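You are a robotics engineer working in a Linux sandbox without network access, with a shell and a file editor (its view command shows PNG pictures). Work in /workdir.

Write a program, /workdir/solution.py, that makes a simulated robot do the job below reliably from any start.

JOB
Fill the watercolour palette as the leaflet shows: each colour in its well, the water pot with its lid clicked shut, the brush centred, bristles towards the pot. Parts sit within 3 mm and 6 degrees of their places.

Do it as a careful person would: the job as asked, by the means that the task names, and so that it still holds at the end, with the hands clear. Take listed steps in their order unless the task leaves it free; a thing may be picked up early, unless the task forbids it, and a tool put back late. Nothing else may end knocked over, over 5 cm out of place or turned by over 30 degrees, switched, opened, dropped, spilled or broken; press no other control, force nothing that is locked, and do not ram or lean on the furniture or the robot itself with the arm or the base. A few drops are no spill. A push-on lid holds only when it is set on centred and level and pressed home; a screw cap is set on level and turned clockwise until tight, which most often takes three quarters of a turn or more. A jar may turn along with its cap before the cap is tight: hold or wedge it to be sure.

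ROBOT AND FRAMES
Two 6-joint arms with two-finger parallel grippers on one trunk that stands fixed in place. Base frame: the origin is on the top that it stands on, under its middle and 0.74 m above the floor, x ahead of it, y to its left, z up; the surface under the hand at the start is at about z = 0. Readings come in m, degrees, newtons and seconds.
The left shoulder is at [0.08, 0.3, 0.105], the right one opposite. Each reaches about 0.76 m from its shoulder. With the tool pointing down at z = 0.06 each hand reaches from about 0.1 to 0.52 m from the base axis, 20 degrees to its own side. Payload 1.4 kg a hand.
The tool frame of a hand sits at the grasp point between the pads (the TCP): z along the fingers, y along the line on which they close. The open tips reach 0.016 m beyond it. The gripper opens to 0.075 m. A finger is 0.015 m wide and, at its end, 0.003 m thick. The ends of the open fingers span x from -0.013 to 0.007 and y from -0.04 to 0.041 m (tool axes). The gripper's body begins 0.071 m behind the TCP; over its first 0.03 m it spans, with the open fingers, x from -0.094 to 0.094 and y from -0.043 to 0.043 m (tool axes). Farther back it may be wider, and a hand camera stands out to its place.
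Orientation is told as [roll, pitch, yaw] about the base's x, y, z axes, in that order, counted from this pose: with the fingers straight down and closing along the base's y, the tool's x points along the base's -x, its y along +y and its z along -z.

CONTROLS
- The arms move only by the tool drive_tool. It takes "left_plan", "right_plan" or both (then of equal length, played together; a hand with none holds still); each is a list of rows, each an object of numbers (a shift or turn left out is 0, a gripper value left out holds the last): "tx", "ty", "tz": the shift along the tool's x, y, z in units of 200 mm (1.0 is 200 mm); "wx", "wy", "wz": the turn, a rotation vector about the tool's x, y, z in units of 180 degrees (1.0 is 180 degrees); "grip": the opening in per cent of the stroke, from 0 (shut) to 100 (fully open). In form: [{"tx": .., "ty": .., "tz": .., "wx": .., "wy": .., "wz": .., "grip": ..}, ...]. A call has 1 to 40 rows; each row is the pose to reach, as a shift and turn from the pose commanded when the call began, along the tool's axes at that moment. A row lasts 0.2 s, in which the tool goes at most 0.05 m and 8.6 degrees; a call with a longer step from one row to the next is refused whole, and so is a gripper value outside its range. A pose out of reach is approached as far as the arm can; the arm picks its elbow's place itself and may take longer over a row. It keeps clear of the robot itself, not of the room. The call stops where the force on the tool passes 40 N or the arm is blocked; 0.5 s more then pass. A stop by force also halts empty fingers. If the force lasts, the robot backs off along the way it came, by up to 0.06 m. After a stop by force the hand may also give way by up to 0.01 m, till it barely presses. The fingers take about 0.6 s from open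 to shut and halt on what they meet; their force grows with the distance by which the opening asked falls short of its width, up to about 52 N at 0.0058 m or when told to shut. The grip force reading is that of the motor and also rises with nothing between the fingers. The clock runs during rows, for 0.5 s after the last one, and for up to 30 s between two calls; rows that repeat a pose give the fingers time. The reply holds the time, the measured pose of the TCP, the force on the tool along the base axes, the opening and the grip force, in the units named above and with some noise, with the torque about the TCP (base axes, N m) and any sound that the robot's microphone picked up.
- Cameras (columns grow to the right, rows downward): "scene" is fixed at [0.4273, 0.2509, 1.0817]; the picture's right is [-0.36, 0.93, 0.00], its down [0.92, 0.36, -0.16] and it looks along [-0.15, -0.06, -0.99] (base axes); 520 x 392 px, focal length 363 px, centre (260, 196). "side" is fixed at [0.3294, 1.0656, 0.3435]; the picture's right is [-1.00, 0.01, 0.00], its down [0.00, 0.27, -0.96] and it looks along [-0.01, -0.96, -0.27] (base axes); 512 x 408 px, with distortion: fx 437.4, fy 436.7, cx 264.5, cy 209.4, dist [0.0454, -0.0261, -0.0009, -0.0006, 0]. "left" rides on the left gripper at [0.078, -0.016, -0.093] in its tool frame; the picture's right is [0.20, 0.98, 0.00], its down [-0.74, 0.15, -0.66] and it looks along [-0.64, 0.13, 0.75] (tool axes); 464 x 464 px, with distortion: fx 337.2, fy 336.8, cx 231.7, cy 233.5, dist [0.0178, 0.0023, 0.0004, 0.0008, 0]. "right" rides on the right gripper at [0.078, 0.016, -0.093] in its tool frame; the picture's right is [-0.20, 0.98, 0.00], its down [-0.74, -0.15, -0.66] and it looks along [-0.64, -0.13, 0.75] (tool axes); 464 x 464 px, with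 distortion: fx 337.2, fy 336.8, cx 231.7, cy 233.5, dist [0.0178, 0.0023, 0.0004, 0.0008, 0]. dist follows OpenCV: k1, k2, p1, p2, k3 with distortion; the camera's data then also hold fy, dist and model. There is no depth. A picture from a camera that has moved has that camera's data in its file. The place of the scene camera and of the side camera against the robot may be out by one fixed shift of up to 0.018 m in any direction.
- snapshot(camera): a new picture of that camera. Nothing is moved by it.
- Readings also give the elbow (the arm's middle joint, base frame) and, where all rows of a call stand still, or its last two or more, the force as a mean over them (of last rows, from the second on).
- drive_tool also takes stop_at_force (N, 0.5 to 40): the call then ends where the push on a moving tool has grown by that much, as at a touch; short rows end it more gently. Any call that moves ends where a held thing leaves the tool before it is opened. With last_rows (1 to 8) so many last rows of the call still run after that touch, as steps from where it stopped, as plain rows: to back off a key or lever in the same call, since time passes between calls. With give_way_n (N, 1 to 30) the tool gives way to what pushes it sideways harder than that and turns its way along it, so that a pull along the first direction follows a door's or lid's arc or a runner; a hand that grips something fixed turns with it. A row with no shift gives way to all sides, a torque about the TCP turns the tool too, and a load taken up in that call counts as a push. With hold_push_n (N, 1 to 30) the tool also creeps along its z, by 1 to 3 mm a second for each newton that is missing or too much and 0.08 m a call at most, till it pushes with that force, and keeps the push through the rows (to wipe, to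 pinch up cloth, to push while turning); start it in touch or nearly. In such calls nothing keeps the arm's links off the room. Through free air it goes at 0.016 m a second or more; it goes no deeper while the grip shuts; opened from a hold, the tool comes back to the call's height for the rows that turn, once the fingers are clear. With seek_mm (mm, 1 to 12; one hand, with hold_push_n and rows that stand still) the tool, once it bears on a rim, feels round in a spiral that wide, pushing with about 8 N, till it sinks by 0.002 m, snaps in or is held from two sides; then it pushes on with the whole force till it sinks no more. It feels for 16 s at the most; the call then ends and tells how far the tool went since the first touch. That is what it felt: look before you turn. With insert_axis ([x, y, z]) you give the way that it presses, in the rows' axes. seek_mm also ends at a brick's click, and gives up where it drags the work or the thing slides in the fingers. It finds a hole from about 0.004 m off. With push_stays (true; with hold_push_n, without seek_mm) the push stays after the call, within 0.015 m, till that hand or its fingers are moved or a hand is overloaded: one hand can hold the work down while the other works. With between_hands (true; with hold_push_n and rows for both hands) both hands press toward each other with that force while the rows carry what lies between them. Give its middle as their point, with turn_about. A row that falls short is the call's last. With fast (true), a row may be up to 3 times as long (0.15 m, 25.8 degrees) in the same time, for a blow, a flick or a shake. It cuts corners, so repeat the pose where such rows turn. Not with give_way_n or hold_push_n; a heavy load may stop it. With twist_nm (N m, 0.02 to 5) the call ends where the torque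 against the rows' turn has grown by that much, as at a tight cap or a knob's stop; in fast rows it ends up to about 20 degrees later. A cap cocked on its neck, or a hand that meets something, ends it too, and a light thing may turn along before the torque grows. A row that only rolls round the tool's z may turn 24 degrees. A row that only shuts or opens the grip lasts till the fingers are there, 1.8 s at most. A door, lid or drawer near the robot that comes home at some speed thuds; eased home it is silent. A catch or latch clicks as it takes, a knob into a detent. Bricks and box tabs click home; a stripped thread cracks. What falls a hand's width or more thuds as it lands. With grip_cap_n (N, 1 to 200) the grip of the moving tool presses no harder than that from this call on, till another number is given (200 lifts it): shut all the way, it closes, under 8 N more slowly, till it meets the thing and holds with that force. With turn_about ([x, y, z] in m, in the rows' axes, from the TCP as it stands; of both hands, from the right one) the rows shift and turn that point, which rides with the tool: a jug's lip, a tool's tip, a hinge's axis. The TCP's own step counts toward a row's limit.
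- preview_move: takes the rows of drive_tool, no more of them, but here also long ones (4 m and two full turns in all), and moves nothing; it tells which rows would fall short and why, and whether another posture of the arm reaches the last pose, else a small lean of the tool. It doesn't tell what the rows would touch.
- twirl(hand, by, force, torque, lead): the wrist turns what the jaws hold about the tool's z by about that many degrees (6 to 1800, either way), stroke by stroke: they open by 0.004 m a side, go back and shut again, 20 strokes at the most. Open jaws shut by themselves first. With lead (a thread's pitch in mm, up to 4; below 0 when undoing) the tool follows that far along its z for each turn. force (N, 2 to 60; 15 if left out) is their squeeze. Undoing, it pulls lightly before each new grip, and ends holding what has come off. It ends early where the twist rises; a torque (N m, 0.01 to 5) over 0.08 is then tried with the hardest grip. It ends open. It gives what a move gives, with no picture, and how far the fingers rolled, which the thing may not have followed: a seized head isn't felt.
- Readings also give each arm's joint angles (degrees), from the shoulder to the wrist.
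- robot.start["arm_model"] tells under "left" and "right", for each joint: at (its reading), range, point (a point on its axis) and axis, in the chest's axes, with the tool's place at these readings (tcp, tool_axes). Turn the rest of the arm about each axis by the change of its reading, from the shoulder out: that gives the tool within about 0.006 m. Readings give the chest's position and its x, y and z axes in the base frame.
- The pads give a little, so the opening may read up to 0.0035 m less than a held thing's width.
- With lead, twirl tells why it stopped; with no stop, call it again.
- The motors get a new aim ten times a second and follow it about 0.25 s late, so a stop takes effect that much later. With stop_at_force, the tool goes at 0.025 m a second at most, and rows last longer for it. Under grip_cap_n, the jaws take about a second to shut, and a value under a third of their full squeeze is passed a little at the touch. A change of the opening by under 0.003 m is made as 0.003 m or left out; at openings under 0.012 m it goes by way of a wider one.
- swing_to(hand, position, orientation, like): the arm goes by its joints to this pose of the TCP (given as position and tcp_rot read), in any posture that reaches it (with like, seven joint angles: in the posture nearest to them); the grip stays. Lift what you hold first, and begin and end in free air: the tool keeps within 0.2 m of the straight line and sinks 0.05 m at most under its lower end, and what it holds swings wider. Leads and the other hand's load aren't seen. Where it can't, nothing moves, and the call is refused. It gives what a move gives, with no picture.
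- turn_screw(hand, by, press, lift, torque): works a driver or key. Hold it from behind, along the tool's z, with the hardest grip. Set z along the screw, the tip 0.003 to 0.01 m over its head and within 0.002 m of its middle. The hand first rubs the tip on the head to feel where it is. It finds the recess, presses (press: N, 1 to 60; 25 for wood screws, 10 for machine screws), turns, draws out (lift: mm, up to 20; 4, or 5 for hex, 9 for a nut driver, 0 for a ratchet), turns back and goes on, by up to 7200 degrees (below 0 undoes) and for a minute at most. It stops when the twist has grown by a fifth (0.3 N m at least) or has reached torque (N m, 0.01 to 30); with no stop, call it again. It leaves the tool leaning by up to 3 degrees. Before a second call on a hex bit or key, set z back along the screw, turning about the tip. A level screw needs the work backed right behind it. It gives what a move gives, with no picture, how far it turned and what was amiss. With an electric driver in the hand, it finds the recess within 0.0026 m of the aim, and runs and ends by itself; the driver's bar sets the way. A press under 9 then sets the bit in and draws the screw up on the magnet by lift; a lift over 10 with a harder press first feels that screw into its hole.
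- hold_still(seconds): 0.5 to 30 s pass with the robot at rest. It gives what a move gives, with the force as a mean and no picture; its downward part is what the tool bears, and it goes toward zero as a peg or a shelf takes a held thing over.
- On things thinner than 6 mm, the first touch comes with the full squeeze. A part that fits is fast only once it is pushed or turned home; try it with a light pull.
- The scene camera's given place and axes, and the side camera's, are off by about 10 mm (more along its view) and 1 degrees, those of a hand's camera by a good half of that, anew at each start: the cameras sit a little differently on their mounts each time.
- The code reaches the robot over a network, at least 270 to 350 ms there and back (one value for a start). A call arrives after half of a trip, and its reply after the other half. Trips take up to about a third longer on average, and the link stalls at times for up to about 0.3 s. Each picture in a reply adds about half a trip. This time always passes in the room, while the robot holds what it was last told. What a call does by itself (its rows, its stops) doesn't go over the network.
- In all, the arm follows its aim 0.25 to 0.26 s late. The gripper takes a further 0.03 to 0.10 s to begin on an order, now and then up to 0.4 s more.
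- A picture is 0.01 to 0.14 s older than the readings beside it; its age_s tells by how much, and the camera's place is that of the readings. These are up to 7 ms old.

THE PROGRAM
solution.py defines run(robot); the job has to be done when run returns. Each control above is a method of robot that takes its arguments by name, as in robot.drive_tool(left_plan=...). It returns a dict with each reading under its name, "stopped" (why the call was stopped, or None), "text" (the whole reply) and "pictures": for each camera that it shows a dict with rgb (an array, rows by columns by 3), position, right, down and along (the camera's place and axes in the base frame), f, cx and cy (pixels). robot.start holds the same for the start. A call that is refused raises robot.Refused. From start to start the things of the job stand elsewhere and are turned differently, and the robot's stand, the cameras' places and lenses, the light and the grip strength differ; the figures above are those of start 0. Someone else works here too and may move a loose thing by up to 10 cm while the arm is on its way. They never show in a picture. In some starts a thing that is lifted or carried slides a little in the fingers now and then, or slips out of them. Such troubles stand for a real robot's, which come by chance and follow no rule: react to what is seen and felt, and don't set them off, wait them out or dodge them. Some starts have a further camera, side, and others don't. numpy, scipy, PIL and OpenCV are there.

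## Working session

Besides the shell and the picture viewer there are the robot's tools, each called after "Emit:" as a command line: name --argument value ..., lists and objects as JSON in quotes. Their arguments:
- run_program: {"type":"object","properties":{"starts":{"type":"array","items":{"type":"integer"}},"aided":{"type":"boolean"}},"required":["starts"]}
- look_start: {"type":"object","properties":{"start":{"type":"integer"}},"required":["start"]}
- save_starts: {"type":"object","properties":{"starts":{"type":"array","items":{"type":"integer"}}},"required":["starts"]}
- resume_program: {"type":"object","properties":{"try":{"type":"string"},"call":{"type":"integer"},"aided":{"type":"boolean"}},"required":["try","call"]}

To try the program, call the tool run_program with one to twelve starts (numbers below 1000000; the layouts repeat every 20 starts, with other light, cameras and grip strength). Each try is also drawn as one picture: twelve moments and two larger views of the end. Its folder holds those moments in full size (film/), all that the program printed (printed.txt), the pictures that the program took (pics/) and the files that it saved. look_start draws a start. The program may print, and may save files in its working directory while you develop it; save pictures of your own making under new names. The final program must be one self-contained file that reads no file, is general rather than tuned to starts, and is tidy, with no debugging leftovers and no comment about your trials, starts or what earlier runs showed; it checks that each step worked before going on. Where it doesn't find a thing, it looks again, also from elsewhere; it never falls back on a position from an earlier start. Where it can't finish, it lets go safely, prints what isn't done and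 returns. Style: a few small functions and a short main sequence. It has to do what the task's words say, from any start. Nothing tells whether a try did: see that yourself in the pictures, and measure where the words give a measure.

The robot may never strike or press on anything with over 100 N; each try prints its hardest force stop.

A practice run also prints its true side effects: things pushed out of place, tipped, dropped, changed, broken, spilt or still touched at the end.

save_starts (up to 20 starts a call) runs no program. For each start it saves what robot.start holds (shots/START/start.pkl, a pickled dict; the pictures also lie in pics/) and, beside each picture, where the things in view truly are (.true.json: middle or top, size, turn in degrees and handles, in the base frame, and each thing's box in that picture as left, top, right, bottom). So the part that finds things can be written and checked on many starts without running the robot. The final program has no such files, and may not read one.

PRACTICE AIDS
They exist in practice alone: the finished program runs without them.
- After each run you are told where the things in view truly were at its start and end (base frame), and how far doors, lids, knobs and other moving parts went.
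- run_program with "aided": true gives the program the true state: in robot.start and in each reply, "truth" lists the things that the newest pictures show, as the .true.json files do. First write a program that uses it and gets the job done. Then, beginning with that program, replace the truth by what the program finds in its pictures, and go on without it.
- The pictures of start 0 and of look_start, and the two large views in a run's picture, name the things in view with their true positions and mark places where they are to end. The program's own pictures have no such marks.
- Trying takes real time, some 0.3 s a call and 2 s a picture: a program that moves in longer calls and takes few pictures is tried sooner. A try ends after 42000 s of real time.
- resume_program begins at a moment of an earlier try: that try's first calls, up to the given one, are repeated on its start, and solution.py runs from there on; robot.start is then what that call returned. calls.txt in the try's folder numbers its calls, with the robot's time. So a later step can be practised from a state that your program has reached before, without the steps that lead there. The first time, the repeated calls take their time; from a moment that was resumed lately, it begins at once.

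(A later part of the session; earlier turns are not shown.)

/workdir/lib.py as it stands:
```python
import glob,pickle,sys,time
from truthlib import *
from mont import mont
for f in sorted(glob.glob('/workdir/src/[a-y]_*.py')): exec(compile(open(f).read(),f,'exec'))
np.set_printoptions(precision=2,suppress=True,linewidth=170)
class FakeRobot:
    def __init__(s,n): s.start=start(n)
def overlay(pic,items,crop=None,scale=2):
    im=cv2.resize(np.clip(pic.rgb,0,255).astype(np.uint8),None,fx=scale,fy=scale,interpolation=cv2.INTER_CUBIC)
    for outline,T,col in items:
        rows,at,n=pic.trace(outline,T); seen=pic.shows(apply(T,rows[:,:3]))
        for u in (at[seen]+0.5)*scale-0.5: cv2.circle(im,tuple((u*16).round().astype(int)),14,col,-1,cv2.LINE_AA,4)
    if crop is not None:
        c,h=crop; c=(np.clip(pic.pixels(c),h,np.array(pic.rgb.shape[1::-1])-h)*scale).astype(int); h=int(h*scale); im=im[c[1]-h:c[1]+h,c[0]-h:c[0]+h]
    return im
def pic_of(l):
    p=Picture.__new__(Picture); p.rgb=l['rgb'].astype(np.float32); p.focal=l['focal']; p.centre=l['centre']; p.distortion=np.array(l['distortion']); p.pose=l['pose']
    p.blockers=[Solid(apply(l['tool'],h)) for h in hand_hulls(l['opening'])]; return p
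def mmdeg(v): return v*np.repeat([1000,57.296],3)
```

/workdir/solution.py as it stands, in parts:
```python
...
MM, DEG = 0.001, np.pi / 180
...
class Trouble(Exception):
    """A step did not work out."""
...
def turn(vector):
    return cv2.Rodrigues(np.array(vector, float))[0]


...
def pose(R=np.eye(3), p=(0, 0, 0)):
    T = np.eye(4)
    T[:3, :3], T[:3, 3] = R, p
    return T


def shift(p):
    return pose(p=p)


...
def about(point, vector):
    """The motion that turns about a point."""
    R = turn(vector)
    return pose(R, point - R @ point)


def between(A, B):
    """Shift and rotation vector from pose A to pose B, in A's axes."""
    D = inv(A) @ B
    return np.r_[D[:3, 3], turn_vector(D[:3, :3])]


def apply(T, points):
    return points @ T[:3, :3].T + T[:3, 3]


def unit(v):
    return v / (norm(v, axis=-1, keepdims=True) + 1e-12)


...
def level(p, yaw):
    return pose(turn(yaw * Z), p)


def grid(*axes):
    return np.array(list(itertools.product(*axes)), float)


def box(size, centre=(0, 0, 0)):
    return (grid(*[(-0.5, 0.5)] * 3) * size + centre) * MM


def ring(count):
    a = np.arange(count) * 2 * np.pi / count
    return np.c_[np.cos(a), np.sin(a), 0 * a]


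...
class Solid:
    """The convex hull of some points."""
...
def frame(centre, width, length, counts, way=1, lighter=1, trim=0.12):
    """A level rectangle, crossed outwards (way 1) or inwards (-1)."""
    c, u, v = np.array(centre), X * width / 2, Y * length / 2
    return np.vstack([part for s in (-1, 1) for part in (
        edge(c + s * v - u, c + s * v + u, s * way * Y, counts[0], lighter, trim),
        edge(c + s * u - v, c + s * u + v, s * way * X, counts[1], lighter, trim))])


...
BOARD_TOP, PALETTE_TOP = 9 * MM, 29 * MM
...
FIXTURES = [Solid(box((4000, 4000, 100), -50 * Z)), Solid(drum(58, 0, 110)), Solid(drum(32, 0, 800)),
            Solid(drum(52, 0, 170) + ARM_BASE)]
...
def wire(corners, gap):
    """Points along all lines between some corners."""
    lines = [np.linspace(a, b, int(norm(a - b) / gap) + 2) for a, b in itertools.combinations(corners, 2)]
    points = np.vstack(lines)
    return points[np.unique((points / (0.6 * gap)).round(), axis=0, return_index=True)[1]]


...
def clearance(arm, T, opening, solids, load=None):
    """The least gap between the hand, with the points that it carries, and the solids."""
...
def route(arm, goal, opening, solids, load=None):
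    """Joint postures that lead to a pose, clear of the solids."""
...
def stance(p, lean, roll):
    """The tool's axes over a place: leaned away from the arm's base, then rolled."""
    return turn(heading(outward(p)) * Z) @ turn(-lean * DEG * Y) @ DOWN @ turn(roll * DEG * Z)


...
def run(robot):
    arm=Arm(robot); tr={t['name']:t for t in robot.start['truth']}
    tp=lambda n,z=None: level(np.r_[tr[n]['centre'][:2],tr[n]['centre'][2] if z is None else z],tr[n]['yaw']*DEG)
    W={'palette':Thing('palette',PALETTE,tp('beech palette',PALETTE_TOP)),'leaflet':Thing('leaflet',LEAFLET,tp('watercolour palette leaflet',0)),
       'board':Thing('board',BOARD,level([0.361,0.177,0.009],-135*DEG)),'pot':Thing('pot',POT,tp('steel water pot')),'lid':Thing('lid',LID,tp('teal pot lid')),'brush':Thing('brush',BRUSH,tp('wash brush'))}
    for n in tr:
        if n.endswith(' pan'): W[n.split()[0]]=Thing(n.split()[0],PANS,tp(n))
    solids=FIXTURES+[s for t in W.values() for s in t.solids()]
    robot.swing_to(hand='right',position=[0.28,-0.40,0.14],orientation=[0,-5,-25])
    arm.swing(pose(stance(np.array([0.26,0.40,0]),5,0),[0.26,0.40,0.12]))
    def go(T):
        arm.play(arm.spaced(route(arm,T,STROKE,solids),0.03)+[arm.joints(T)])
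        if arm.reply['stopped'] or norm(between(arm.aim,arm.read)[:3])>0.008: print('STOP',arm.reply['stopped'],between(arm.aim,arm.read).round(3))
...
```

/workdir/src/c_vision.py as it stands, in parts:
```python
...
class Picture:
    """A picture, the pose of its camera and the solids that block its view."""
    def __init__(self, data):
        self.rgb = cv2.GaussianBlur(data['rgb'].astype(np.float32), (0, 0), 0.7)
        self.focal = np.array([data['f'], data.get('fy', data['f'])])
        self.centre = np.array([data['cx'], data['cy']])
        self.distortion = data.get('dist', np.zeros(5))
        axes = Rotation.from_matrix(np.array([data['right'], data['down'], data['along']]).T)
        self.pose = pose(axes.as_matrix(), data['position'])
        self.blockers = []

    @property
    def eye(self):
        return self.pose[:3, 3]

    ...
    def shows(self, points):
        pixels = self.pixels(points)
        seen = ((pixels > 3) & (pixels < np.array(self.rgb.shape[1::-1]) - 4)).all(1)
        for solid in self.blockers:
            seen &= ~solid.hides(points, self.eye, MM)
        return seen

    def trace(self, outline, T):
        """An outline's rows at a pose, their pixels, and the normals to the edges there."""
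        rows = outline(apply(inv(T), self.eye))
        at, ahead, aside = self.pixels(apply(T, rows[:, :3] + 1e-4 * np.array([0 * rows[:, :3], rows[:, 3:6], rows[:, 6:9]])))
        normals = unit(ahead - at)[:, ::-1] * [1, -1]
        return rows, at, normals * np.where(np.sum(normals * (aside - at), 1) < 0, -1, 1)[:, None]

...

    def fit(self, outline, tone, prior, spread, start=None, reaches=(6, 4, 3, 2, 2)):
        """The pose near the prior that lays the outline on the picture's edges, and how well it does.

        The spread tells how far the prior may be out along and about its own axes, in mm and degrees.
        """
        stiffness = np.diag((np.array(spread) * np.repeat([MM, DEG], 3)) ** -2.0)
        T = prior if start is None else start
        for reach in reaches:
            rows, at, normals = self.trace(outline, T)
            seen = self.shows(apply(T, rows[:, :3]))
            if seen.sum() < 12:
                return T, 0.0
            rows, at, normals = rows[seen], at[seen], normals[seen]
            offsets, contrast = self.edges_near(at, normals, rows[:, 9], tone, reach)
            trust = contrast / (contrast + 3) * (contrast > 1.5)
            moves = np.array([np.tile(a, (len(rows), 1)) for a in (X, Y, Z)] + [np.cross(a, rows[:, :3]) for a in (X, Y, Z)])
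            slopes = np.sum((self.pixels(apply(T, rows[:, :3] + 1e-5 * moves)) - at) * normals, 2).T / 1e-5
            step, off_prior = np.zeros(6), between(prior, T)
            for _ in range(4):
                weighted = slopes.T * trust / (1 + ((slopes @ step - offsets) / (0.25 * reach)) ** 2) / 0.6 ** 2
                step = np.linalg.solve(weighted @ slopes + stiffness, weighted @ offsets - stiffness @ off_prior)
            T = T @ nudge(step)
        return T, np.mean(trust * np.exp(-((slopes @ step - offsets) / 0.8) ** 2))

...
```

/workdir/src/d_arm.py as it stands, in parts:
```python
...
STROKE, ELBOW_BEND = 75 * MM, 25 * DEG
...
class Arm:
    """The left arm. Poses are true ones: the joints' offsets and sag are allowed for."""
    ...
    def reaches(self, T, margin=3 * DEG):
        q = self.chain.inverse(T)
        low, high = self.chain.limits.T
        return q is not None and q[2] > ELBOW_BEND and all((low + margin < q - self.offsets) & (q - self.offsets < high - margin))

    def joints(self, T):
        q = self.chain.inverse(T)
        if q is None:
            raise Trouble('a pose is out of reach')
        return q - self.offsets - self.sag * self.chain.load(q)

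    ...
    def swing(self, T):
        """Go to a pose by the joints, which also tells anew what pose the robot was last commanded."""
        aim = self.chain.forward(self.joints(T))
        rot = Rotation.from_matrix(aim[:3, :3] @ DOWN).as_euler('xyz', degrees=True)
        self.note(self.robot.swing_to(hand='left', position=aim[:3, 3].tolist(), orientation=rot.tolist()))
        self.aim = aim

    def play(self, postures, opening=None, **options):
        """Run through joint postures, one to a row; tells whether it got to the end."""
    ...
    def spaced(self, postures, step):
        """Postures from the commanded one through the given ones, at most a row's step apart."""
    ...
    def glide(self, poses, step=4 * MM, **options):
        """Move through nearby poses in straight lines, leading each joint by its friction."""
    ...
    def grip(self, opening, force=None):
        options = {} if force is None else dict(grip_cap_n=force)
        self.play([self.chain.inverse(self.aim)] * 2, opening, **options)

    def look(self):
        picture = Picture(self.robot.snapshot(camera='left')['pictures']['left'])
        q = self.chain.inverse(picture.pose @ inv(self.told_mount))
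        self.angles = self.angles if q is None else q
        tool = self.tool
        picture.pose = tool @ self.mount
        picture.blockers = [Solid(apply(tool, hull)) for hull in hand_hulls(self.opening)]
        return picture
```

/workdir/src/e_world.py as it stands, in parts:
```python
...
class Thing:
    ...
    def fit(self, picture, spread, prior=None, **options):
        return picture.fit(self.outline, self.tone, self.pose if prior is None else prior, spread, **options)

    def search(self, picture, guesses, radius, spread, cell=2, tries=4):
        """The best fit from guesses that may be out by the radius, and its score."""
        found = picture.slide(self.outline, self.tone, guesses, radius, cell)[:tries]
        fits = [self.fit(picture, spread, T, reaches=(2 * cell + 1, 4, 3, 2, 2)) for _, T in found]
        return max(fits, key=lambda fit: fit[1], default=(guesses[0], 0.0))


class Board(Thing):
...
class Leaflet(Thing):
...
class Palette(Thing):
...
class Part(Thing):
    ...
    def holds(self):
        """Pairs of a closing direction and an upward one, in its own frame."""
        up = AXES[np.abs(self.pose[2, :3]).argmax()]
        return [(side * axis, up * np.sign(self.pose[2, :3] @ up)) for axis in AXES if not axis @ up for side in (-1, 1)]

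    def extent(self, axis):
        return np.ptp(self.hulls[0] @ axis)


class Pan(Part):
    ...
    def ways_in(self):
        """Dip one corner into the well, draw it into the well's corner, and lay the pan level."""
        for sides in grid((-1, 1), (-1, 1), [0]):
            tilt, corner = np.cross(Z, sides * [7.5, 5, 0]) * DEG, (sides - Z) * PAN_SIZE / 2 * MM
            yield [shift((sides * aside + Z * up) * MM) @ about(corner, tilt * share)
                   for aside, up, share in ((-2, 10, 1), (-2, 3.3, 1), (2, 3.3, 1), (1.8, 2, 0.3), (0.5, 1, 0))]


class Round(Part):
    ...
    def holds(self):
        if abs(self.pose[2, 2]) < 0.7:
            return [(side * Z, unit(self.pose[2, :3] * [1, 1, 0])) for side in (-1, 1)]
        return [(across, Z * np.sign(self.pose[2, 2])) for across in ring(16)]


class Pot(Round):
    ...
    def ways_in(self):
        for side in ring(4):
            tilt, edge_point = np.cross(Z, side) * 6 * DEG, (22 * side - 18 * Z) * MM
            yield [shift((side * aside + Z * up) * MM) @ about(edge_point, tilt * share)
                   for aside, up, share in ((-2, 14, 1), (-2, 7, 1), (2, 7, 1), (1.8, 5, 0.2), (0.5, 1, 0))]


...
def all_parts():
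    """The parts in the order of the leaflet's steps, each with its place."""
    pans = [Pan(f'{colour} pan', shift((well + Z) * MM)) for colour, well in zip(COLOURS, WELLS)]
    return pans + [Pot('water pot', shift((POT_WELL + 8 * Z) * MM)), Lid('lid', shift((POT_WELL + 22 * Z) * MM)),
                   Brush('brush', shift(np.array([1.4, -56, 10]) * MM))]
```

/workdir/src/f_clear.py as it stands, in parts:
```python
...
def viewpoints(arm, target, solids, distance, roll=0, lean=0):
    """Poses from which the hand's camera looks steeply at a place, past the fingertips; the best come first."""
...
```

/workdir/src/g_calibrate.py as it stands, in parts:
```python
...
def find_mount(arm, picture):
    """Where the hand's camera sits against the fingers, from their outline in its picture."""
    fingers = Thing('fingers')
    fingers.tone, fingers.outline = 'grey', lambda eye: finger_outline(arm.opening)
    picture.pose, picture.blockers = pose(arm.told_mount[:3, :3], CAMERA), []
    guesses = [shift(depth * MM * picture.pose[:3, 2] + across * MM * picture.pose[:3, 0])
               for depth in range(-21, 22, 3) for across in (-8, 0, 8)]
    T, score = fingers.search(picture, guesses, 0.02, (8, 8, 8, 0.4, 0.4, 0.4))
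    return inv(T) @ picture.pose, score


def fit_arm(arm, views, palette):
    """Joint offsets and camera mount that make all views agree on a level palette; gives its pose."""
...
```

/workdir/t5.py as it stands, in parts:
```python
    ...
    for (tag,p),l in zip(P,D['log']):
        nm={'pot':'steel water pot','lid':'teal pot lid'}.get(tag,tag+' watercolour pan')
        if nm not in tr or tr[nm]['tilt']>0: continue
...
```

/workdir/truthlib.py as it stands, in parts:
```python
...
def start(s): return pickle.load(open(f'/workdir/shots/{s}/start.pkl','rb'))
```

```bash
cd /workdir; python3 - <<'E'
s=open('src/c_vision.py').read()
s=s.replace("""    def fit(self, outline, tone, prior, spread, start=None, reaches=(6, 4, 3, 2, 2)):
        \"\"\"The pose near the prior that lays the outline on the picture's edges, and how well it does.

        The spread tells how far the prior may be out along and about its own axes, in mm and degrees.
        \"\"\"
        stiffness = np.diag((np.array(spread) * np.repeat([MM, DEG], 3)) ** -2.0)
        T = prior if start is None else start
""","""    def fit(self, outline, tone, prior, spread, axes=AXES, reaches=(6, 4, 3, 2, 2)):
        \"\"\"The pose near the prior that lays the outline on the picture's edges, and how well it does.

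        The spread tells how far the prior may be out along and about the axes, in mm and degrees.
        \"\"\"
        scaled = np.kron(np.eye(2), prior[:3, :3].T @ axes) / (np.array(spread) * np.repeat([MM, DEG], 3))
        T, stiffness = prior, scaled @ scaled.T
""")
s=s.replace("        self.blockers = []\n","        self.hand, self.blockers = [], []\n").replace("for solid in self.blockers:","for solid in self.hand + self.blockers:")
open('src/c_vision.py','w').write(s)
s=open('src/d_arm.py').read()
s=s.replace("picture.blockers = [Solid","picture.hand = [Solid")
open('src/d_arm.py','w').write(s)
s=open('src/g_calibrate.py').read()
s=s.replace("picture.pose, picture.blockers =","picture.pose, picture.hand =")
open('src/g_calibrate.py','w').write(s)
s=open('src/e_world.py').read()
s=s.replace("def search(self, picture, guesses, radius, spread, cell=2, tries=4):","def search(self, picture, guesses, radius, spread, axes=AXES, cell=2, tries=4):").replace("self.fit(picture, spread, T, reaches=","self.fit(picture, spread, T, axes=axes, reaches=")
open('src/e_world.py','w').write(s)
s=open('lib.py').read()
s=s.replace("p.blockers=[Solid(apply(l['tool']","p.blockers=[]; p.hand=[Solid(apply(l['tool']")
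open('lib.py','w').write(s)
E
cat > src/h_bench.py <<'E'


# ---------------------------------------------------------------- the arm among the things

class Bench:
    """The arm, where the things are believed to be, and what the hand holds."""

    def __init__(self, robot):
        self.robot, self.arm, self.parts = robot, Arm(robot), all_parts()
        self.palette, self.board, self.leaflet = Palette(self.parts), Board('board'), Leaflet('leaflet')
        self.clutter, self.held, self.grasp = [], None, None

    def solids(self, *apart):
        things = [self.palette, self.board, self.leaflet] + self.parts
        return FIXTURES + self.clutter + [solid for thing in things if thing not in apart for solid in thing.solids()]

    def set_palette(self, T):
        self.palette.pose = T
        for part in self.parts:
            if part.done:
                part.pose = T @ part.place

    def travel(self, goal, opening=None):
        """Go to a pose in free air, round everything that is known."""
        load = apply(self.grasp, wire(self.held.hulls[0], 12 * MM)) if self.held else np.zeros((0, 3))
        floor = Solid(box((4000, 4000, 50)))
        path = route(self.arm, goal, max(self.arm.opening, opening or 0), self.solids(self.held) + [floor], load)
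        self.arm.play(self.arm.spaced(path, 0.03) + path[-1:], opening)
        if self.arm.reply['stopped'] or norm(between(self.arm.aim, self.arm.read)[:3]) > 9 * MM:
            self.arm.swing(self.arm.tool)
            raise Trouble('the arm did not get where it was sent')

    def view(self, target, distance, roll=0, lean=0, opening=STROKE):
        """Take a picture of a place from above."""
        for T in itertools.islice(viewpoints(self.arm, target, self.solids(), distance, roll, lean), 0, 25, 5):
            try:
                self.travel(T, opening)
                return self.arm.look()
            except Trouble:
                continue
        raise Trouble('there is no place to look from')

    def spot(self, thing, picture, spread, radius, guesses=None, axes=AXES):
        """A thing's pose in a picture, sought near where it was and then farther round; and the score."""
        if self.held and thing is not self.held:
            self.held.pose = self.arm.tool @ self.grasp
        picture.blockers = self.solids(thing, self.board)[len(FIXTURES):]
        near = thing.fit(picture, spread, axes=axes)
        if near[1] > 0.7 and guesses is None:
            return near
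        return max(near, thing.search(picture, guesses or [thing.pose], radius, spread, axes), key=lambda fit: fit[1])

    def check_palette(self, picture):
        T, score = self.spot(self.palette, picture, (4, 4, 2, 0.5, 0.5, 1), 0.015)
        if score < 0.5:
            raise Trouble('the palette is not where it was')
        self.set_palette(T)

    def check_held(self, picture):
        """Find how the part sits between the fingers."""
        tool, part = self.arm.tool, self.held
        part.pose = tool @ self.grasp
        if abs(self.arm.opening - part.extent(self.grasp[1, :3]) + MM) > 4 * MM:
            raise Trouble(f'the {part.name} is not in the fingers')
        part.pose, score = self.spot(part, picture, (2, 0.4, 2, 1, 6, 1), 0.012, axes=tool[:3, :3])
        if score < 0.35:
            raise Trouble(f'the {part.name} has slipped in the fingers')
        self.grasp = inv(tool) @ part.pose
E
cat > src/j_handle.py <<'E'


# ---------------------------------------------------------------- taking and placing parts

TIP = np.array([0.5, 0, 16]) * MM


def grasps(part):
    """Ways to hold a part: a cost, and the part's pose in the tool's frame."""
    for (across, up), (lean, skew) in itertools.product(part.holds(), grid(range(-40, 41, 10), (0, -12, 12))):
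        R = np.c_[np.cross(up, across), across, -up] @ turn(lean * DEG * Y) @ turn(skew * DEG * X)
        height = part.extent(up) / 2 - part.bite + 6 * MM * abs(np.sin(lean * DEG))
        yield abs(lean) / 5 + abs(skew) / 1.5, inv(pose(R, height * up) @ shift(-TIP))


def backed(T, distance):
    """A pose of the tool drawn back between upward and its own axis."""
    return shift(distance * unit(Z - T[:3, 2])) @ T


def strain(bench, poses, opening, solids):
    """A cost for poses of the tool that are near the joints' limits or near the solids; inf if they fail."""
    if not all(bench.arm.reaches(T) for T in poses):
        return np.inf
    gap = min(clearance(bench.arm, T, opening, solids) for T in poses)
    roll = max(abs(bench.arm.joints(T)[5]) for T in poses)
    return np.inf if gap < 0.5 * MM else max(5 - gap / MM, 0) ** 2 / 2 + (roll / (80 * DEG)) ** 2


def best_way_in(bench, part, grasp):
    """The cost of the easiest way into the part's place with a grasp, and the poses along it in the palette's frame."""
    solids, width = bench.solids(part), part.extent(grasp[1, :3])
    best = np.inf, None
    for twin, way in itertools.product(part.twins, part.ways_in()):
        path = [part.place @ step @ twin for step in way]
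        first, last = (bench.palette.pose @ T @ inv(grasp) for T in (path[0], path[-1]))
        cost = 10 * (1 + first[2, 2]) + strain(bench, [backed(first, 0.035), first, last], width + 7 * MM, solids)
        best = min(best, (cost, path), key=lambda option: option[0])
    return best


def ways_to_take(bench, part):
    """The grasps that can be reached, cheapest first, each with the opening to come with."""
    solids, options = bench.solids(part), []
    for cost, grasp in grasps(part):
        T = part.pose @ inv(grasp)
        for spare in (14, 9):
            opening = part.extent(grasp[1, :3]) + spare * MM
            total = cost + (14 - spare) / 2 + strain(bench, [backed(T, 0.03), backed(T, 0.01), T], opening, solids)
            if total < np.inf:
                options.append((total, grasp, opening))
    return sorted(options, key=lambda option: option[0])


def take(bench, part, grasp, opening):
    """Close in on a part by sight, grip it and lift it."""
    arm = bench.arm
    bench.travel(backed(part.pose @ inv(grasp), 0.03), opening)
    for distance in (0.012, 0, 0, 0):
        part.pose, score = bench.spot(part, arm.look(), (3, 3, 2, 4, 4, 4), 0.012)
        if score < 0.4:
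            raise Trouble(f'the {part.name} is not where it was')
        goal = backed(part.pose @ inv(grasp), distance)
        if norm(goal[:3, 3] - arm.tool[:3, 3]) < 1.3 * MM:
            break
        arm.glide([goal])
    arm.grip(0, GRIP_FORCE)
    seen = inv(arm.tool) @ part.pose
    squared = turn(np.cross(seen[:3, :3] @ grasp[1, :3], Y)) @ seen[:3, :3]
    bench.held, bench.grasp = part, pose(squared, seen[:3, 3] * [1, 0, 1])
    arm.glide([backed(arm.tool, 0.02)], 8 * MM)
    bench.check_held(arm.look())


def let_go(bench):
    arm = bench.arm
    arm.grip(arm.opening + 8 * MM)
    bench.held.pose, bench.held = arm.tool @ bench.grasp, None
    arm.glide([backed(arm.tool, 0.012), backed(arm.tool, 0.03)], 6 * MM)


def insert(bench, part):
    """Carry the held part over its place, line it up by sight and lead it in."""
    arm = bench.arm
    _, path = best_way_in(bench, part, bench.grasp)
    if path is None:
        raise Trouble(f'the {part.name} cannot be put in as it is held')

    def tool_at(T):
        return bench.palette.pose @ T @ inv(bench.grasp)

    bench.travel(backed(tool_at(path[0]), 0.03))
    for _ in range(5):
        picture = arm.look()
        bench.check_held(picture)
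        bench.check_palette(picture)
        if norm(between(path[0], inv(bench.palette.pose) @ part.pose)[:3]) < 0.9 * MM:
            break
        arm.glide([tool_at(path[0])], 3 * MM)
    arm.glide([tool_at(T) for T in path[1:]], 1.5 * MM)
    let_go(bench)


GRIP_FORCE = 15
E
cat > dev.py <<'E'


# ================= development only
import pickle, time
LOG=[]; TRUTH={}
def mmdeg(v): return (v*np.repeat([1000,57.296],3)).round(1)
np.set_printoptions(precision=1,suppress=True,linewidth=170)
_look=Arm.look
def look(arm):
    p=_look(arm)
    p.entry=dict(tag=sys._getframe(1).f_code.co_name,q=arm.angles,jpg=cv2.imencode('.png',p.raw)[1],pose=p.pose,focal=p.focal,centre=p.centre,distortion=p.distortion,opening=arm.opening,tool=arm.tool,fits=[],t=arm.reply['t'],truth=dict(TRUTH))
    LOG.append(p.entry); return p
Arm.look=look
import sys
_init=Picture.__init__
def init(self,data): _init(self,data); self.raw=data['rgb']
Picture.__init__=init
_spot=Bench.spot
def spot(bench,thing,picture,*a,**k):
    before=thing.pose; T,sc=_spot(bench,thing,picture,*a,**k)
    if hasattr(picture,'entry'):
        rows,at,n=picture.trace(thing.outline,T); picture.entry['fits'].append(dict(name=thing.name,T=T,score=sc,px=at[picture.shows(apply(T,rows[:,:3]))],before=before))
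    if VERBOSE: print(f'   #{len(LOG)-1} {sys._getframe(1).f_code.co_name} {thing.name} {sc:.2f}',mmdeg(between(before,T)) if before is not None else '', 'in palette' if thing.place is not None and norm(between(bench.palette.pose@thing.place,T)[:3])<0.03 else '',(between(bench.palette.pose@thing.place,T)[:3]*1000) if thing.place is not None and norm(between(bench.palette.pose@thing.place,T)[:3])<0.03 else '')
    return T,sc
Bench.spot=spot
VERBOSE=True
class Spy:
    def __init__(s,robot): s._r=robot; s.start=robot.start; s.Refused=robot.Refused; s.note(robot.start)
    def note(s,r):
        for t in r.get('truth') or []: TRUTH[t['name']]=t
    def __getattr__(s,name):
        f=getattr(s._r,name)
        def g(**k):
            r=f(**k); s.note(r)
            if r.get('stopped'): print('   STOPPED',name,r['stopped'])
            snd=[l for l in r['text'].split('\n') if 'sound' in l.lower() or 'heard' in l.lower()]
            if snd: print('   SOUND',snd)
            return r
        return g
def true_name(n): return {'water pot':'steel water pot','lid':'teal pot lid','brush':'wash brush'}.get(n,n.replace(' pan',' watercolour pan'))
def true_error(part):
    p,t=TRUTH['beech palette'],TRUTH[true_name(part.name)]
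    P=level(np.r_[p['centre'][:2],0.029],p['yaw']*DEG)@part.place
    return (apply(inv(P),np.array(t['centre']))*1000).round(1),t['tilt'],(t['yaw']-p['yaw']+90)%180-90
def dump(): pickle.dump(LOG,open('log.pkl','wb'))
E
cat > x5.py <<'E'
def setup(robot):
    robot=Spy(robot); b=Bench(robot); arm=b.arm; tr=TRUTH
    tp=lambda n,z=None: level(np.r_[tr[n]['centre'][:2],tr[n]['centre'][2] if z is None else z]+[-0.007,0.003,0],tr[n]['yaw']*DEG)
    b.palette.pose=tp('beech palette',PALETTE_TOP); b.leaflet.pose=tp('watercolour palette leaflet',0); b.board.pose=level([0.354,0.18,0.009],-135*DEG)
    for p in b.parts:
        if true_name(p.name) in tr: p.pose=tp(true_name(p.name))
    arm.mount,sc=find_mount(arm,Picture(robot.start['pictures']['left']))
    robot.swing_to(hand='right',position=[0.28,-0.40,0.14],orientation=[0,-5,-25])
    arm.swing(pose(stance(np.array([0.26,0.40,0]),5,0),[0.26,0.40,0.12]))
    pal=b.palette; views=[]
    for x,y,roll,lean,d in [(0,10,0,0,0.2),(-50,10,-75,0,0.17),(-50,20,50,20,0.2),(40,20,100,10,0.17),(40,10,-25,30,0.17),(0,0,-100,10,0.22),(20,-20,25,-10,0.17)]:
        p=b.view(apply(pal.pose,np.array([x,y,0])*MM),d,roll,lean)
        T,sc=pal.search(p,[about(pal.pose[:3,3],a*DEG*Z)@shift(dz*Z)@pal.pose for a in(-4,-2,0,2,4) for dz in(-0.01,0,0.01)],0.035,(20,20,20,4,4,4))
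        views.append((arm.angles,inv(p.pose)@T))
    pal.pose,err=fit_arm(arm,views,pal.pose); print('offsets',np.degrees(arm.offsets),'err',err)
    return b
def find(b,part):
    p=b.view(part.pose[:3,3],0.15); T=part.pose
    g=[T]+[about(T[:3,3],22*DEG*a)@shift(dz*Z)@T for a in ring(8) for dz in (0,)]
    part.pose,sc=b.spot(part,p,(10,10,3,10,10,10),0.02,g)
def run(robot):
    b=setup(robot)
    try:
      for part in b.parts[:10]:
        try:
            print(part.name); find(b,part); t=time.process_time()
            opts=ways_to_take(b,part); best=min([(c+best_way_in(b,part,g)[0],g,o) for c,g,o in opts[:12]],key=lambda o:o[0],default=(np.inf,))
            print('  options',len(opts),'cost',best[0],'cpu',round(time.process_time()-t,1))
            if best[0]==np.inf: continue
            take(b,part,*best[1:]); print('  opening',b.arm.opening,b.arm.reply['left_gripper_force'])
            insert(b,part); p=b.arm.look(); part.pose,sc=b.spot(part,p,(3,3,3,8,8,4),0.01); e=true_error(part); print('  TRUE',e,b.arm.reply['t'])
            part.done=abs(e[0][2])<1.5
        except Trouble as e:
            print('TROUBLE',e)
            if b.held: let_go(b)
    finally: dump()
E
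cat > build.sh <<'E'
#!/bin/bash
cd /workdir; cat src/[a-y]_*.py "$@" > solution.py; python3 -c "import ast;ast.parse(open('/workdir/solution.py').read())"
E
chmod +x build.sh; ./build.sh dev.py x5.py; python3 -c "
from lib import *
print(start(12).keys())"
```

```text
dict_keys(['stopped', 'text', 't', 'left_position', 'left_tcp_rot', 'left_ft_force', 'left_moment', 'left_opening', 'left_gripper_force', 'left_joint angles', 'left_elbow', 'right_position', 'right_tcp_rot', 'right_ft_force', 'right_moment', 'right_opening', 'right_gripper_force', 'right_joint angles', 'right_elbow', 'chest position', 'chest axes', 'pictures', 'arm_model'])
```

Emit:
run_program --starts '[12]' --aided true

```text
start 12: the program ran to its end; ended at 340 s after 199 calls; force stops 0; side effects: none; picture: runs/008_start12/film.png
truly, at the start (base frame, m): beech palette middle [0.375, 0.163, 0.028], turned -135.0 degrees; white watercolour pan middle [0.134, -0.07, 0.012], turned 65.0 degrees; yellow watercolour pan middle [0.54, 0.312, 0.016], turned -73.0 degrees; orange watercolour pan middle [0.166, -0.011, 0.016], turned -135.0 degrees; red watercolour pan middle [0.66, 0.289, 0.016], turned 108.0 degrees; pink watercolour pan middle [0.531, 0.516, 0.007], turned 160.0 degrees; purple watercolour pan middle [0.155, 0.135, 0.016], turned -91.0 degrees; blue watercolour pan middle [0.343, 0.417, 0.007], turned -178.0 degrees; green watercolour pan middle [0.113, 0.091, 0.016], turned -65.0 degrees; brown watercolour pan middle [0.552, 0.368, 0.016], turned -135.0 degrees; black watercolour pan middle [0.507, 0.254, 0.016], turned -30.0 degrees; steel water pot middle [0.327, -0.04, 0.027], turned -131.0 degrees; wash brush middle [0.288, 0.247, 0.022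], turned -135.0 degrees; teal pot lid middle [0.225, -0.117, 0.015], turned 163.0 degrees; watercolour board middle [0.361, 0.177, 0.009], turned -135.0 degrees; watercolour palette leaflet middle [0.552, -0.019, 0.133], turned -133.0 degrees
truly, at the end (base frame, m): beech palette middle [0.375, 0.163, 0.028], turned -135.0 degrees; white watercolour pan middle [0.475, 0.2, 0.03], turned -135.0 degrees; yellow watercolour pan middle [0.449, 0.174, 0.03], turned 45.0 degrees; orange watercolour pan middle [0.165, -0.011, 0.016], turned -135.0 degrees; red watercolour pan middle [0.66, 0.289, 0.016], turned 108.0 degrees; pink watercolour pan middle [0.373, 0.097, 0.03], turned 44.0 degrees; purple watercolour pan middle [0.435, 0.24, 0.03], turned 45.0 degrees; blue watercolour pan middle [0.346, 0.419, 0.007], turned -178.0 degrees; green watercolour pan middle [0.177, 0.076, 0.016], turned -66.0 degrees; brown watercolour pan middle [0.546, 0.365, 0.016], turned -130.0 degrees; black watercolour pan middle [0.334, 0.137, 0.03], turned -135.0 degrees; steel water pot middle [0.327, -0.04, 0.027], turned -131.0 degrees; wash brush middle [0.288, 0.247, 0.022], turned -135.0 degrees; teal pot lid middle [0.225, -0.117, 0.015], turned 163.0 degrees; watercolour board middle [0.361, 0.177, 0.009], turned -135.0 degrees; watercolour palette leaflet middle [0.552, -0.019, 0.133], turned -133.0 degrees
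]  
   #58 check_palette palette 0.72 [-0.2 -0.7 -1.3 -0.1 -0.   0.1]  
   #59 check_held purple pan 0.77 [ 0.  -0.   0.  -0.2 -0.1 -0.1] in palette [ 1.5  2.6 12.9]
   #59 check_palette palette 0.68 [ 0.4  1.4 -0.1  0.2  0.2 -0.2]  
   #60 run purple pan 0.78 [ 0.  -0.1  1.2  1.  -0.4  0.1] in palette [-0.1 -0.5  1.1]
  TRUE (array([-0.4, -1. , -0. ]), 0, 0.0) 248.2
blue pan
   #61 find blue pan 0.81 [ 3.8 -4.   1.8 -0.9 -0.1 -0.3]  
  options 118 cost 8.600448119151652 cpu 0.8
   #62 take blue pan 0.81 [-0.1  0.7 -0.5  0.1  0.8 -0. ]  
   #63 take blue pan 0.81 [-0.2  0.3 -0.1 -0.4  0.   0.1]  
   #64 take blue pan 0.81 [ 0.   0.3 -0.4 -0.1 -0.2  0.1]  
   #65 check_held blue pan 0.81 [-0.  -0.3  0.1  0.5  0.1 -0.2]  
  opening 0.0356 12.7
TROUBLE the blue pan cannot be put in as it is held
green pan
   #66 find green pan 0.83 [ 2.  -0.8  2.9 -0.3 -1.6  0.5]  
  options 92 cost 8.629339107751386 cpu 0.9
   #67 take green pan 0.13 [11.5 -8.6  8.2  2.   2.1  0. ]  
TROUBLE the green pan is not where it was
brown pan
   #68 find brown pan 0.75 [-3.2 -4.1  1.   0.1  1.4 -0.4]  
  options 56 cost 10.989828076642516 cpu 0.6
   #69 take brown pan 0.83 [ 0.8 -0.2  0.4  0.2 -0.3  0.7]  
   #70 take brown pan 0.82 [ 0.8 -0.2 -0.1  0.1  0.1  0. ]  
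   #71 take brown pan 0.69 [-0.1 -0.6 -0.3  0.1  0.2 -0.1]  
   #72 check_held brown pan 0.71 [-0.4  0.3  0.3 -0.  -0.   0.2]  
  opening 0.0234 12.6
TROUBLE the brown pan cannot be put in as it is held
black pan
   #73 find black pan 0.77 [-2.6  3.3 -0.6  1.4 -0.7  0.3]  
  options 46 cost 8.711286167313197 cpu 0.8
   #74 take black pan 0.75 [ 0.1  0.8  0.4 -0.5  1.3 -0.1]  
   #75 take black pan 0.76 [ 0.  -0.7  0.6 -0.5  0.1  0.1]  
   #76 take black pan 0.68 [ 0.1  0.5 -1.   0.7 -0.2  0. ]  
   #77 take black pan 0.68 [ 0.5 -1.8  0.9 -0.3 -0.1 -0.5]  
   #78 check_held black pan 0.78 [-0.5 -0.3 -0.9  0.5  0.  -0. ]  
  opening 0.0234 11.1
   #79 check_held black pan 0.82 [-0.  -0.2  0.4  0.  -0.   0.4]  
   #79 check_palette palette 0.76 [-0.   1.1  1.8  0.  -0.1 -0. ]  
   #80 check_held black pan 0.79 [ 0.   0.  -0.1 -0.   0.1 -0.3] in palette [-1.6 -0.6 12.9]
   #80 check_palette palette 0.78 [-1.1 -0.9 -0.4 -0.  -0.   0.3]  
   #81 check_held black pan 0.75 [ 0.   0.  -0.   0.  -0.  -0.1] in palette [-1.4  0.7 13.1]
   #81 check_palette palette 0.75 [-0.   0.   0.2  0.  -0.1  0.1]  
   #82 run black pan 0.77 [ 0.8 -0.9  0.4 -0.2  0.9 -0.3] in palette [0.9 0.1 0.9]
  TRUE (array([-0.1,  0.4, -0. ]), 0, 0.0) 338.9
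```

```bash
cd /workdir; head -c 7000 runs/008_start12/printed.txt | cut -c1-130; sed -n 20,24p runs/008_start12/calls.txt | cut -c1-200
```

```text
offsets [ 0.  -0.4  0.5  0.7  2.3  0.9] err 0.0005468799973692217
white pan
   #7 find white pan 0.81 [ -0.7  -3.    3.7  -0.2 -27.9   0.5]  
  options 18 cost 13.644691797603345 cpu 0.5
   #8 take white pan 0.88 [ 1.2  1.1  1.1  0.2 -1.1 -0.3]  
   #9 take white pan 0.87 [-0.1 -0.7  0.3 -0.1 -0.1  0.2]  
   #10 take white pan 0.81 [ 0.6 -0.5 -0.7 -0.1  0.2  0.4]  
   #11 take white pan 0.86 [-0.   0.3 -0.1 -0.   0.3  0.2]  
   #12 check_held white pan 0.91 [-2.5 -0.2  1.   0.5  0.3  0.3]  
  opening 0.0352 12.7
   #13 check_held white pan 0.75 [-0.3 -0.1 -0.1 -0.2  1.6  0.1]  
   #13 check_palette palette 0.87 [-0.1 -1.1 -0.7 -0.3  0.2  0.2]  
   #14 check_held white pan 0.85 [-0.1 -0.  -0.2  0.2 -1.1  0.1] in palette [ 0.1  0.1 12.2]
   #14 check_palette palette 0.85 [ 0.3 -0.6 -0.1 -0.   0.1 -0. ]  
   #15 check_held white pan 0.92 [-0.2 -0.1 -0.2  0.1  0.1 -0. ] in palette [0.5 1.  9.9]
   #15 check_palette palette 0.83 [ 1.2  0.8  0.4 -0.   0.1 -0.2]  
   #16 check_held white pan 0.82 [ 0.1  0.   0.1 -0.1  0.4 -0. ] in palette [ 1.   1.9 14. ]
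   #16 check_palette palette 0.84 [-0.1 -0.1 -0.  -0.  -0.   0. ]  
   #17 check_held white pan 0.92 [ 0.   0.  -0.   0.1 -0.5  0. ] in palette [ 0.1  0.7 12.1]
   #17 check_palette palette 0.84 [-1.3 -0.6  0.1  0.  -0.1  0.2]  
   #18 run white pan 0.90 [ 0.3  1.2  0.5 -0.5 -3.1  0.9] in palette [1.  1.2 1.2]
  TRUE (array([-0.4, -0.5, -0. ]), 0, 0.0) 81.5
yellow pan
   #19 find yellow pan 0.75 [-6.3 -0.7  1.   0.7 -0.2  0.3]  
  options 70 cost 9.39877297445598 cpu 0.7
   #20 take yellow pan 0.85 [ 1.2  1.5  0.5 -0.1 -0.7  0.1]  
   #21 take yellow pan 0.83 [ 0.4 -0.1 -0.4 -0.1  0.1  0. ]  
   #22 take yellow pan 0.76 [ 0.1 -0.1 -0.5  1.  -0.1  0.7]  
   #23 take yellow pan 0.72 [-0.3 -0.   0.3  0.8 -0.   0.6]  
   #24 check_held yellow pan 0.77 [ 0.2  0.3 -1.3 -0.7 -1.8  0.3]  
  opening 0.0352 10.8
   #25 check_held yellow pan 0.83 [ 0.4 -0.  -0.8  0.   0.2  0. ]  
   #25 check_palette palette 0.88 [ 0.8  1.7  0.3  0.1  0.  -0.2]  
   #26 check_held yellow pan 0.74 [ 0.1  0.  -0.1  0.1 -0.1  0.1] in palette [-1.1 -0.3  9.3]
   #26 check_palette palette 0.80 [ 0.7 -0.5 -0.4  0.   0.  -0. ]  
   #27 check_held yellow pan 0.78 [ 0.  -0.  -0.   0.1 -0.  -0. ] in palette [-0.8  0.4 10.2]
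   #27 check_palette palette 0.79 [-0.2 -0.   0.2  0.  -0.   0. ]  
   #28 check_held yellow pan 0.75 [-0.   0.   0.  -0.  -0.1  0.1] in palette [-1.4  1.  10.6]
   #28 check_palette palette 0.79 [-0.4 -0.1 -0.1 -0.  -0.   0.1]  
   #29 check_held yellow pan 0.67 [-0.2 -0.1  0.3  0.  -0.3 -0.1] in palette [-0.9  1.2 13.5]
   #29 check_palette palette 0.79 [ 0.1 -0.1  0.1  0.   0.  -0. ]  
   #30 run yellow pan 0.83 [ 0.4 -0.7  0.3  0.7 -0.7  0. ] in palette [-0.6 -0.2  1.8]
  TRUE (array([ 0.4, -0.5, -0. ]), 0, 0.0) 125.9
orange pan
   #31 find orange pan 0.82 [-0.9  1.5  5.9  1.  -7.1 -0.3]  
  options 96 cost 8.255964587818303 cpu 0.9
   #32 take orange pan 0.81 [-0.7 -0.4 -0.7 -0.2  4.4  0.4]  
   #33 take orange pan 0.82 [ 0.9 -0.4 -1.2  0.4  2.5  0.2]  
   #34 take orange pan 0.70 [ 0.2  0.1 -0.2  0.   0.7  0.2]  
   #35 take orange pan 0.72 [-0.1 -0.3 -0.  -0.1 -0.4 -0.3]  
   #36 check_held orange pan 0.80 [-0.3  0.8  0.4  0.3 -0.6  0.1]  
  opening 0.0236 12.0
TROUBLE the orange pan cannot be put in as it is held
red pan
   #37 find red pan 0.75 [ 4.9 -0.4 -0.4 -0.5 -0.4  0.2]  
  options 11 cost 16.12940432139844 cpu 0.4
   #38 take red pan 0.77 [-0.2 -3.   0.9  0.2 -0.4  0.3]  
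   #39 take red pan 0.75 [-1.  -4.1  0.7  0.1 -0.6  0. ]  
TROUBLE a pose is out of reach
pink pan
   #40 find pink pan 0.79 [ 3.5 -4.   3.4 -0.8 -1.2  0.2]  
  options 34 cost 13.442690240468945 cpu 0.5
   #41 take pink pan 0.77 [ 2.2  0.8 -0.7 -0.1  0.2  0.3]  
   #42 take pink pan 0.80 [ 1.  -0.8 -0.6 -0.1 -0.   0.1]  
   #43 take pink pan 0.79 [ 0.1  0.2 -0.7 -0.2 -0.1  0.1]  
   #44 take pink pan 0.79 [-1.2  1.5  0.4 -0.1  0.2 -0.1]  
   #45 check_held pink pan 0.79 [ 0.4  1.4 -0.   0.  -0.4  0.6]  
  opening 0.0232 11.0
   #46 check_held pink pan 0.66 [-0.1  0.6 -1.6  1.2 -0.  -0.5]  
   #46 check_palette palette 0.83 [-0.2 -0.3  0.5  0.2 -0.3 -0. ]  
   #47 check_held pink pan 0.73 [ 0.1 -0.1 -0.6  1.5  0.1  0.4] in palette [-0.7 -3.2 10.3]
   #47 check_palette palette 0.79 [-0.7 -0.9 -0.  -0.   0.   0.3]  
   #48 check_held pink pan 0.72 [ 0.   0.1  0.1  0.  -0.   0.1] in palette [-0.8 -3.4 11.1]
   #48 check_palette palette 0.80 [-0.2 -0.2  0.3  0.   0.   0. ]  
   #49 check_held pink pan 0.74 [ 0.  -0.  -0.   0.  -0.   0.1] in palette [-0.3 -2.  12.7]
   #49 check_palette palette 0.80 [ 1.   0.6 -0.  -0.   0.  -0.2]  
   #50 check_held pink pan 0.74 [-0. -0. -0.  0. -0. -0.] in palette [-0.2 -2.  12.1]
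   #50 check_palette palette 0.81 [ 0.2 -0.1 -0.  -0.  -0.1 -0.1]  
   #51 run pink pan 0.78 [ 0.   0.6  1.  -0.2 -0.5 -0.3] in palette [-0.7 -1.2  0.8]
  TRUE (array([ 0.6,  0.3, -0. ]), 0, -1.0) 209.5
purple pan
   #52 find purple pan 0.80 [-0.2 -0.4  3.2 -0.3 -0.5 -0.6]  
  options 114 cost 8.581095598482914 cpu 0.9
   #53 take purple pan 0.85 [ 0.6  0.5 -0.9  0.  -1.5  0.1]  
   #54 take purple pan 0.82 [-0.7  0.2  0.4  0.1 -0.1  0.2]  
   #55 take purple pan 0.77 [ 0.5  0.1 -0.7  1.2 -0.2  0.9]  
   #56 take purple pan 0.70 [ 0.3 -0.2 -0.   0.7 -0.1  0.3]  
   #57 check_held purple pan 0.64 [ 0.6  0.3  0.2 -1.3 -0.5  0.3]  
  opening 0.0354 10.5
   #58 check_held purple pan 0.77 [ 0.2 -0.  -0.8 -0.4  1.5 -0.1]  
   #58 check_palette palette 0.72 [-0.2 -0.7 -1.3 -0.1 -0.   0.1]  
   #59 check_held purple pan 0.77 [ 0.  -0.   0.  -0.2 -0.1 -0.1] in palette [ 1.5  2.6 12.9]
   #59 check_palette palette 0.68 [ 0.4  1.4 -0.1  0.2  0.2 -0.2]  
   #60 run purple pan 0.78 [ 0.  -0.1  1.2  1.  -0.4  0.1] in palette [-0.1 -0.5  1.1]
  TRUE (array([-0.4, -1. , -0. ]), 0, 0.0) 248.2
blue pan
   #61 find blue pan 0.81 [ 3.8 -4.   1.8 -0.9 -0.1 -0.3]  
  options 118 cost 8.600448119151652 cpu 0.8
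   #62 take blue pan 0.81 [-0.1  0.7 -0.5  0.1  0.8 -0. ]  
   #63 take blue pan 0.81 [-0.2  0.3 -0.1 -0.4  0.   0.1]  
   #64 take blue pan 0.81 [ 0.   0.3 -0.4 -0.1 -0.2  0.1]  
   #65 check_held blue pan 0.81 [-0.  -0.3  0.1  0.5  0.1 -0.2]  
  opening 0.0356 12.7
TROUBLE the blue pan cannot be put in as it is held
green pan
   #66 find green pan 0.83 [ 2.  -0.8  2.9 -0.3 -1.6  0.5]  
  options 92 cost 8.629339107751386 cpu 0.9
   #67 take green pan 0.13 [11.5 -8.6  8.2  2.   2.1  0. ]  
TROUBLE the green pan is not where it was
brown pan
   #68 find brown pan 0.75 [-3.2 -4.1  1.   0.1  1.4 -0.4]  
  options 56 cost 10.989828076642516 cpu 0.6
   #69 take brown pan 0.83 [ 0.8 -0.2  0.4  0.2 -0.3  0.7]  
   #70 take brown pan 0.82 [ 0.8 -0.2 -0.1  0.1  0.1  0. ]  
   #71 take brown pan 0.69 [-0.1 -0.6 -0.3  0.1  0.2 -0.1]  
   #72 check_held brown pan 0.71 [-0.4  0.3  0.3 -0.  -0.   0.2]  
  opening 0.0234 12.6
TROUBLE the brown pan cannot be put in as it is held
black pan
   #73 find black pan 0.77 [-2.6  3.3 -0.6  1.4 -0.7  0.3]  
  options 46 cost 8.7112861673131
20 43.5 s snapshot
21 45.5 s drive_tool
22 45.9 s snapshot
23 47.8 s drive_tool
24 48.1 s snapshot
```

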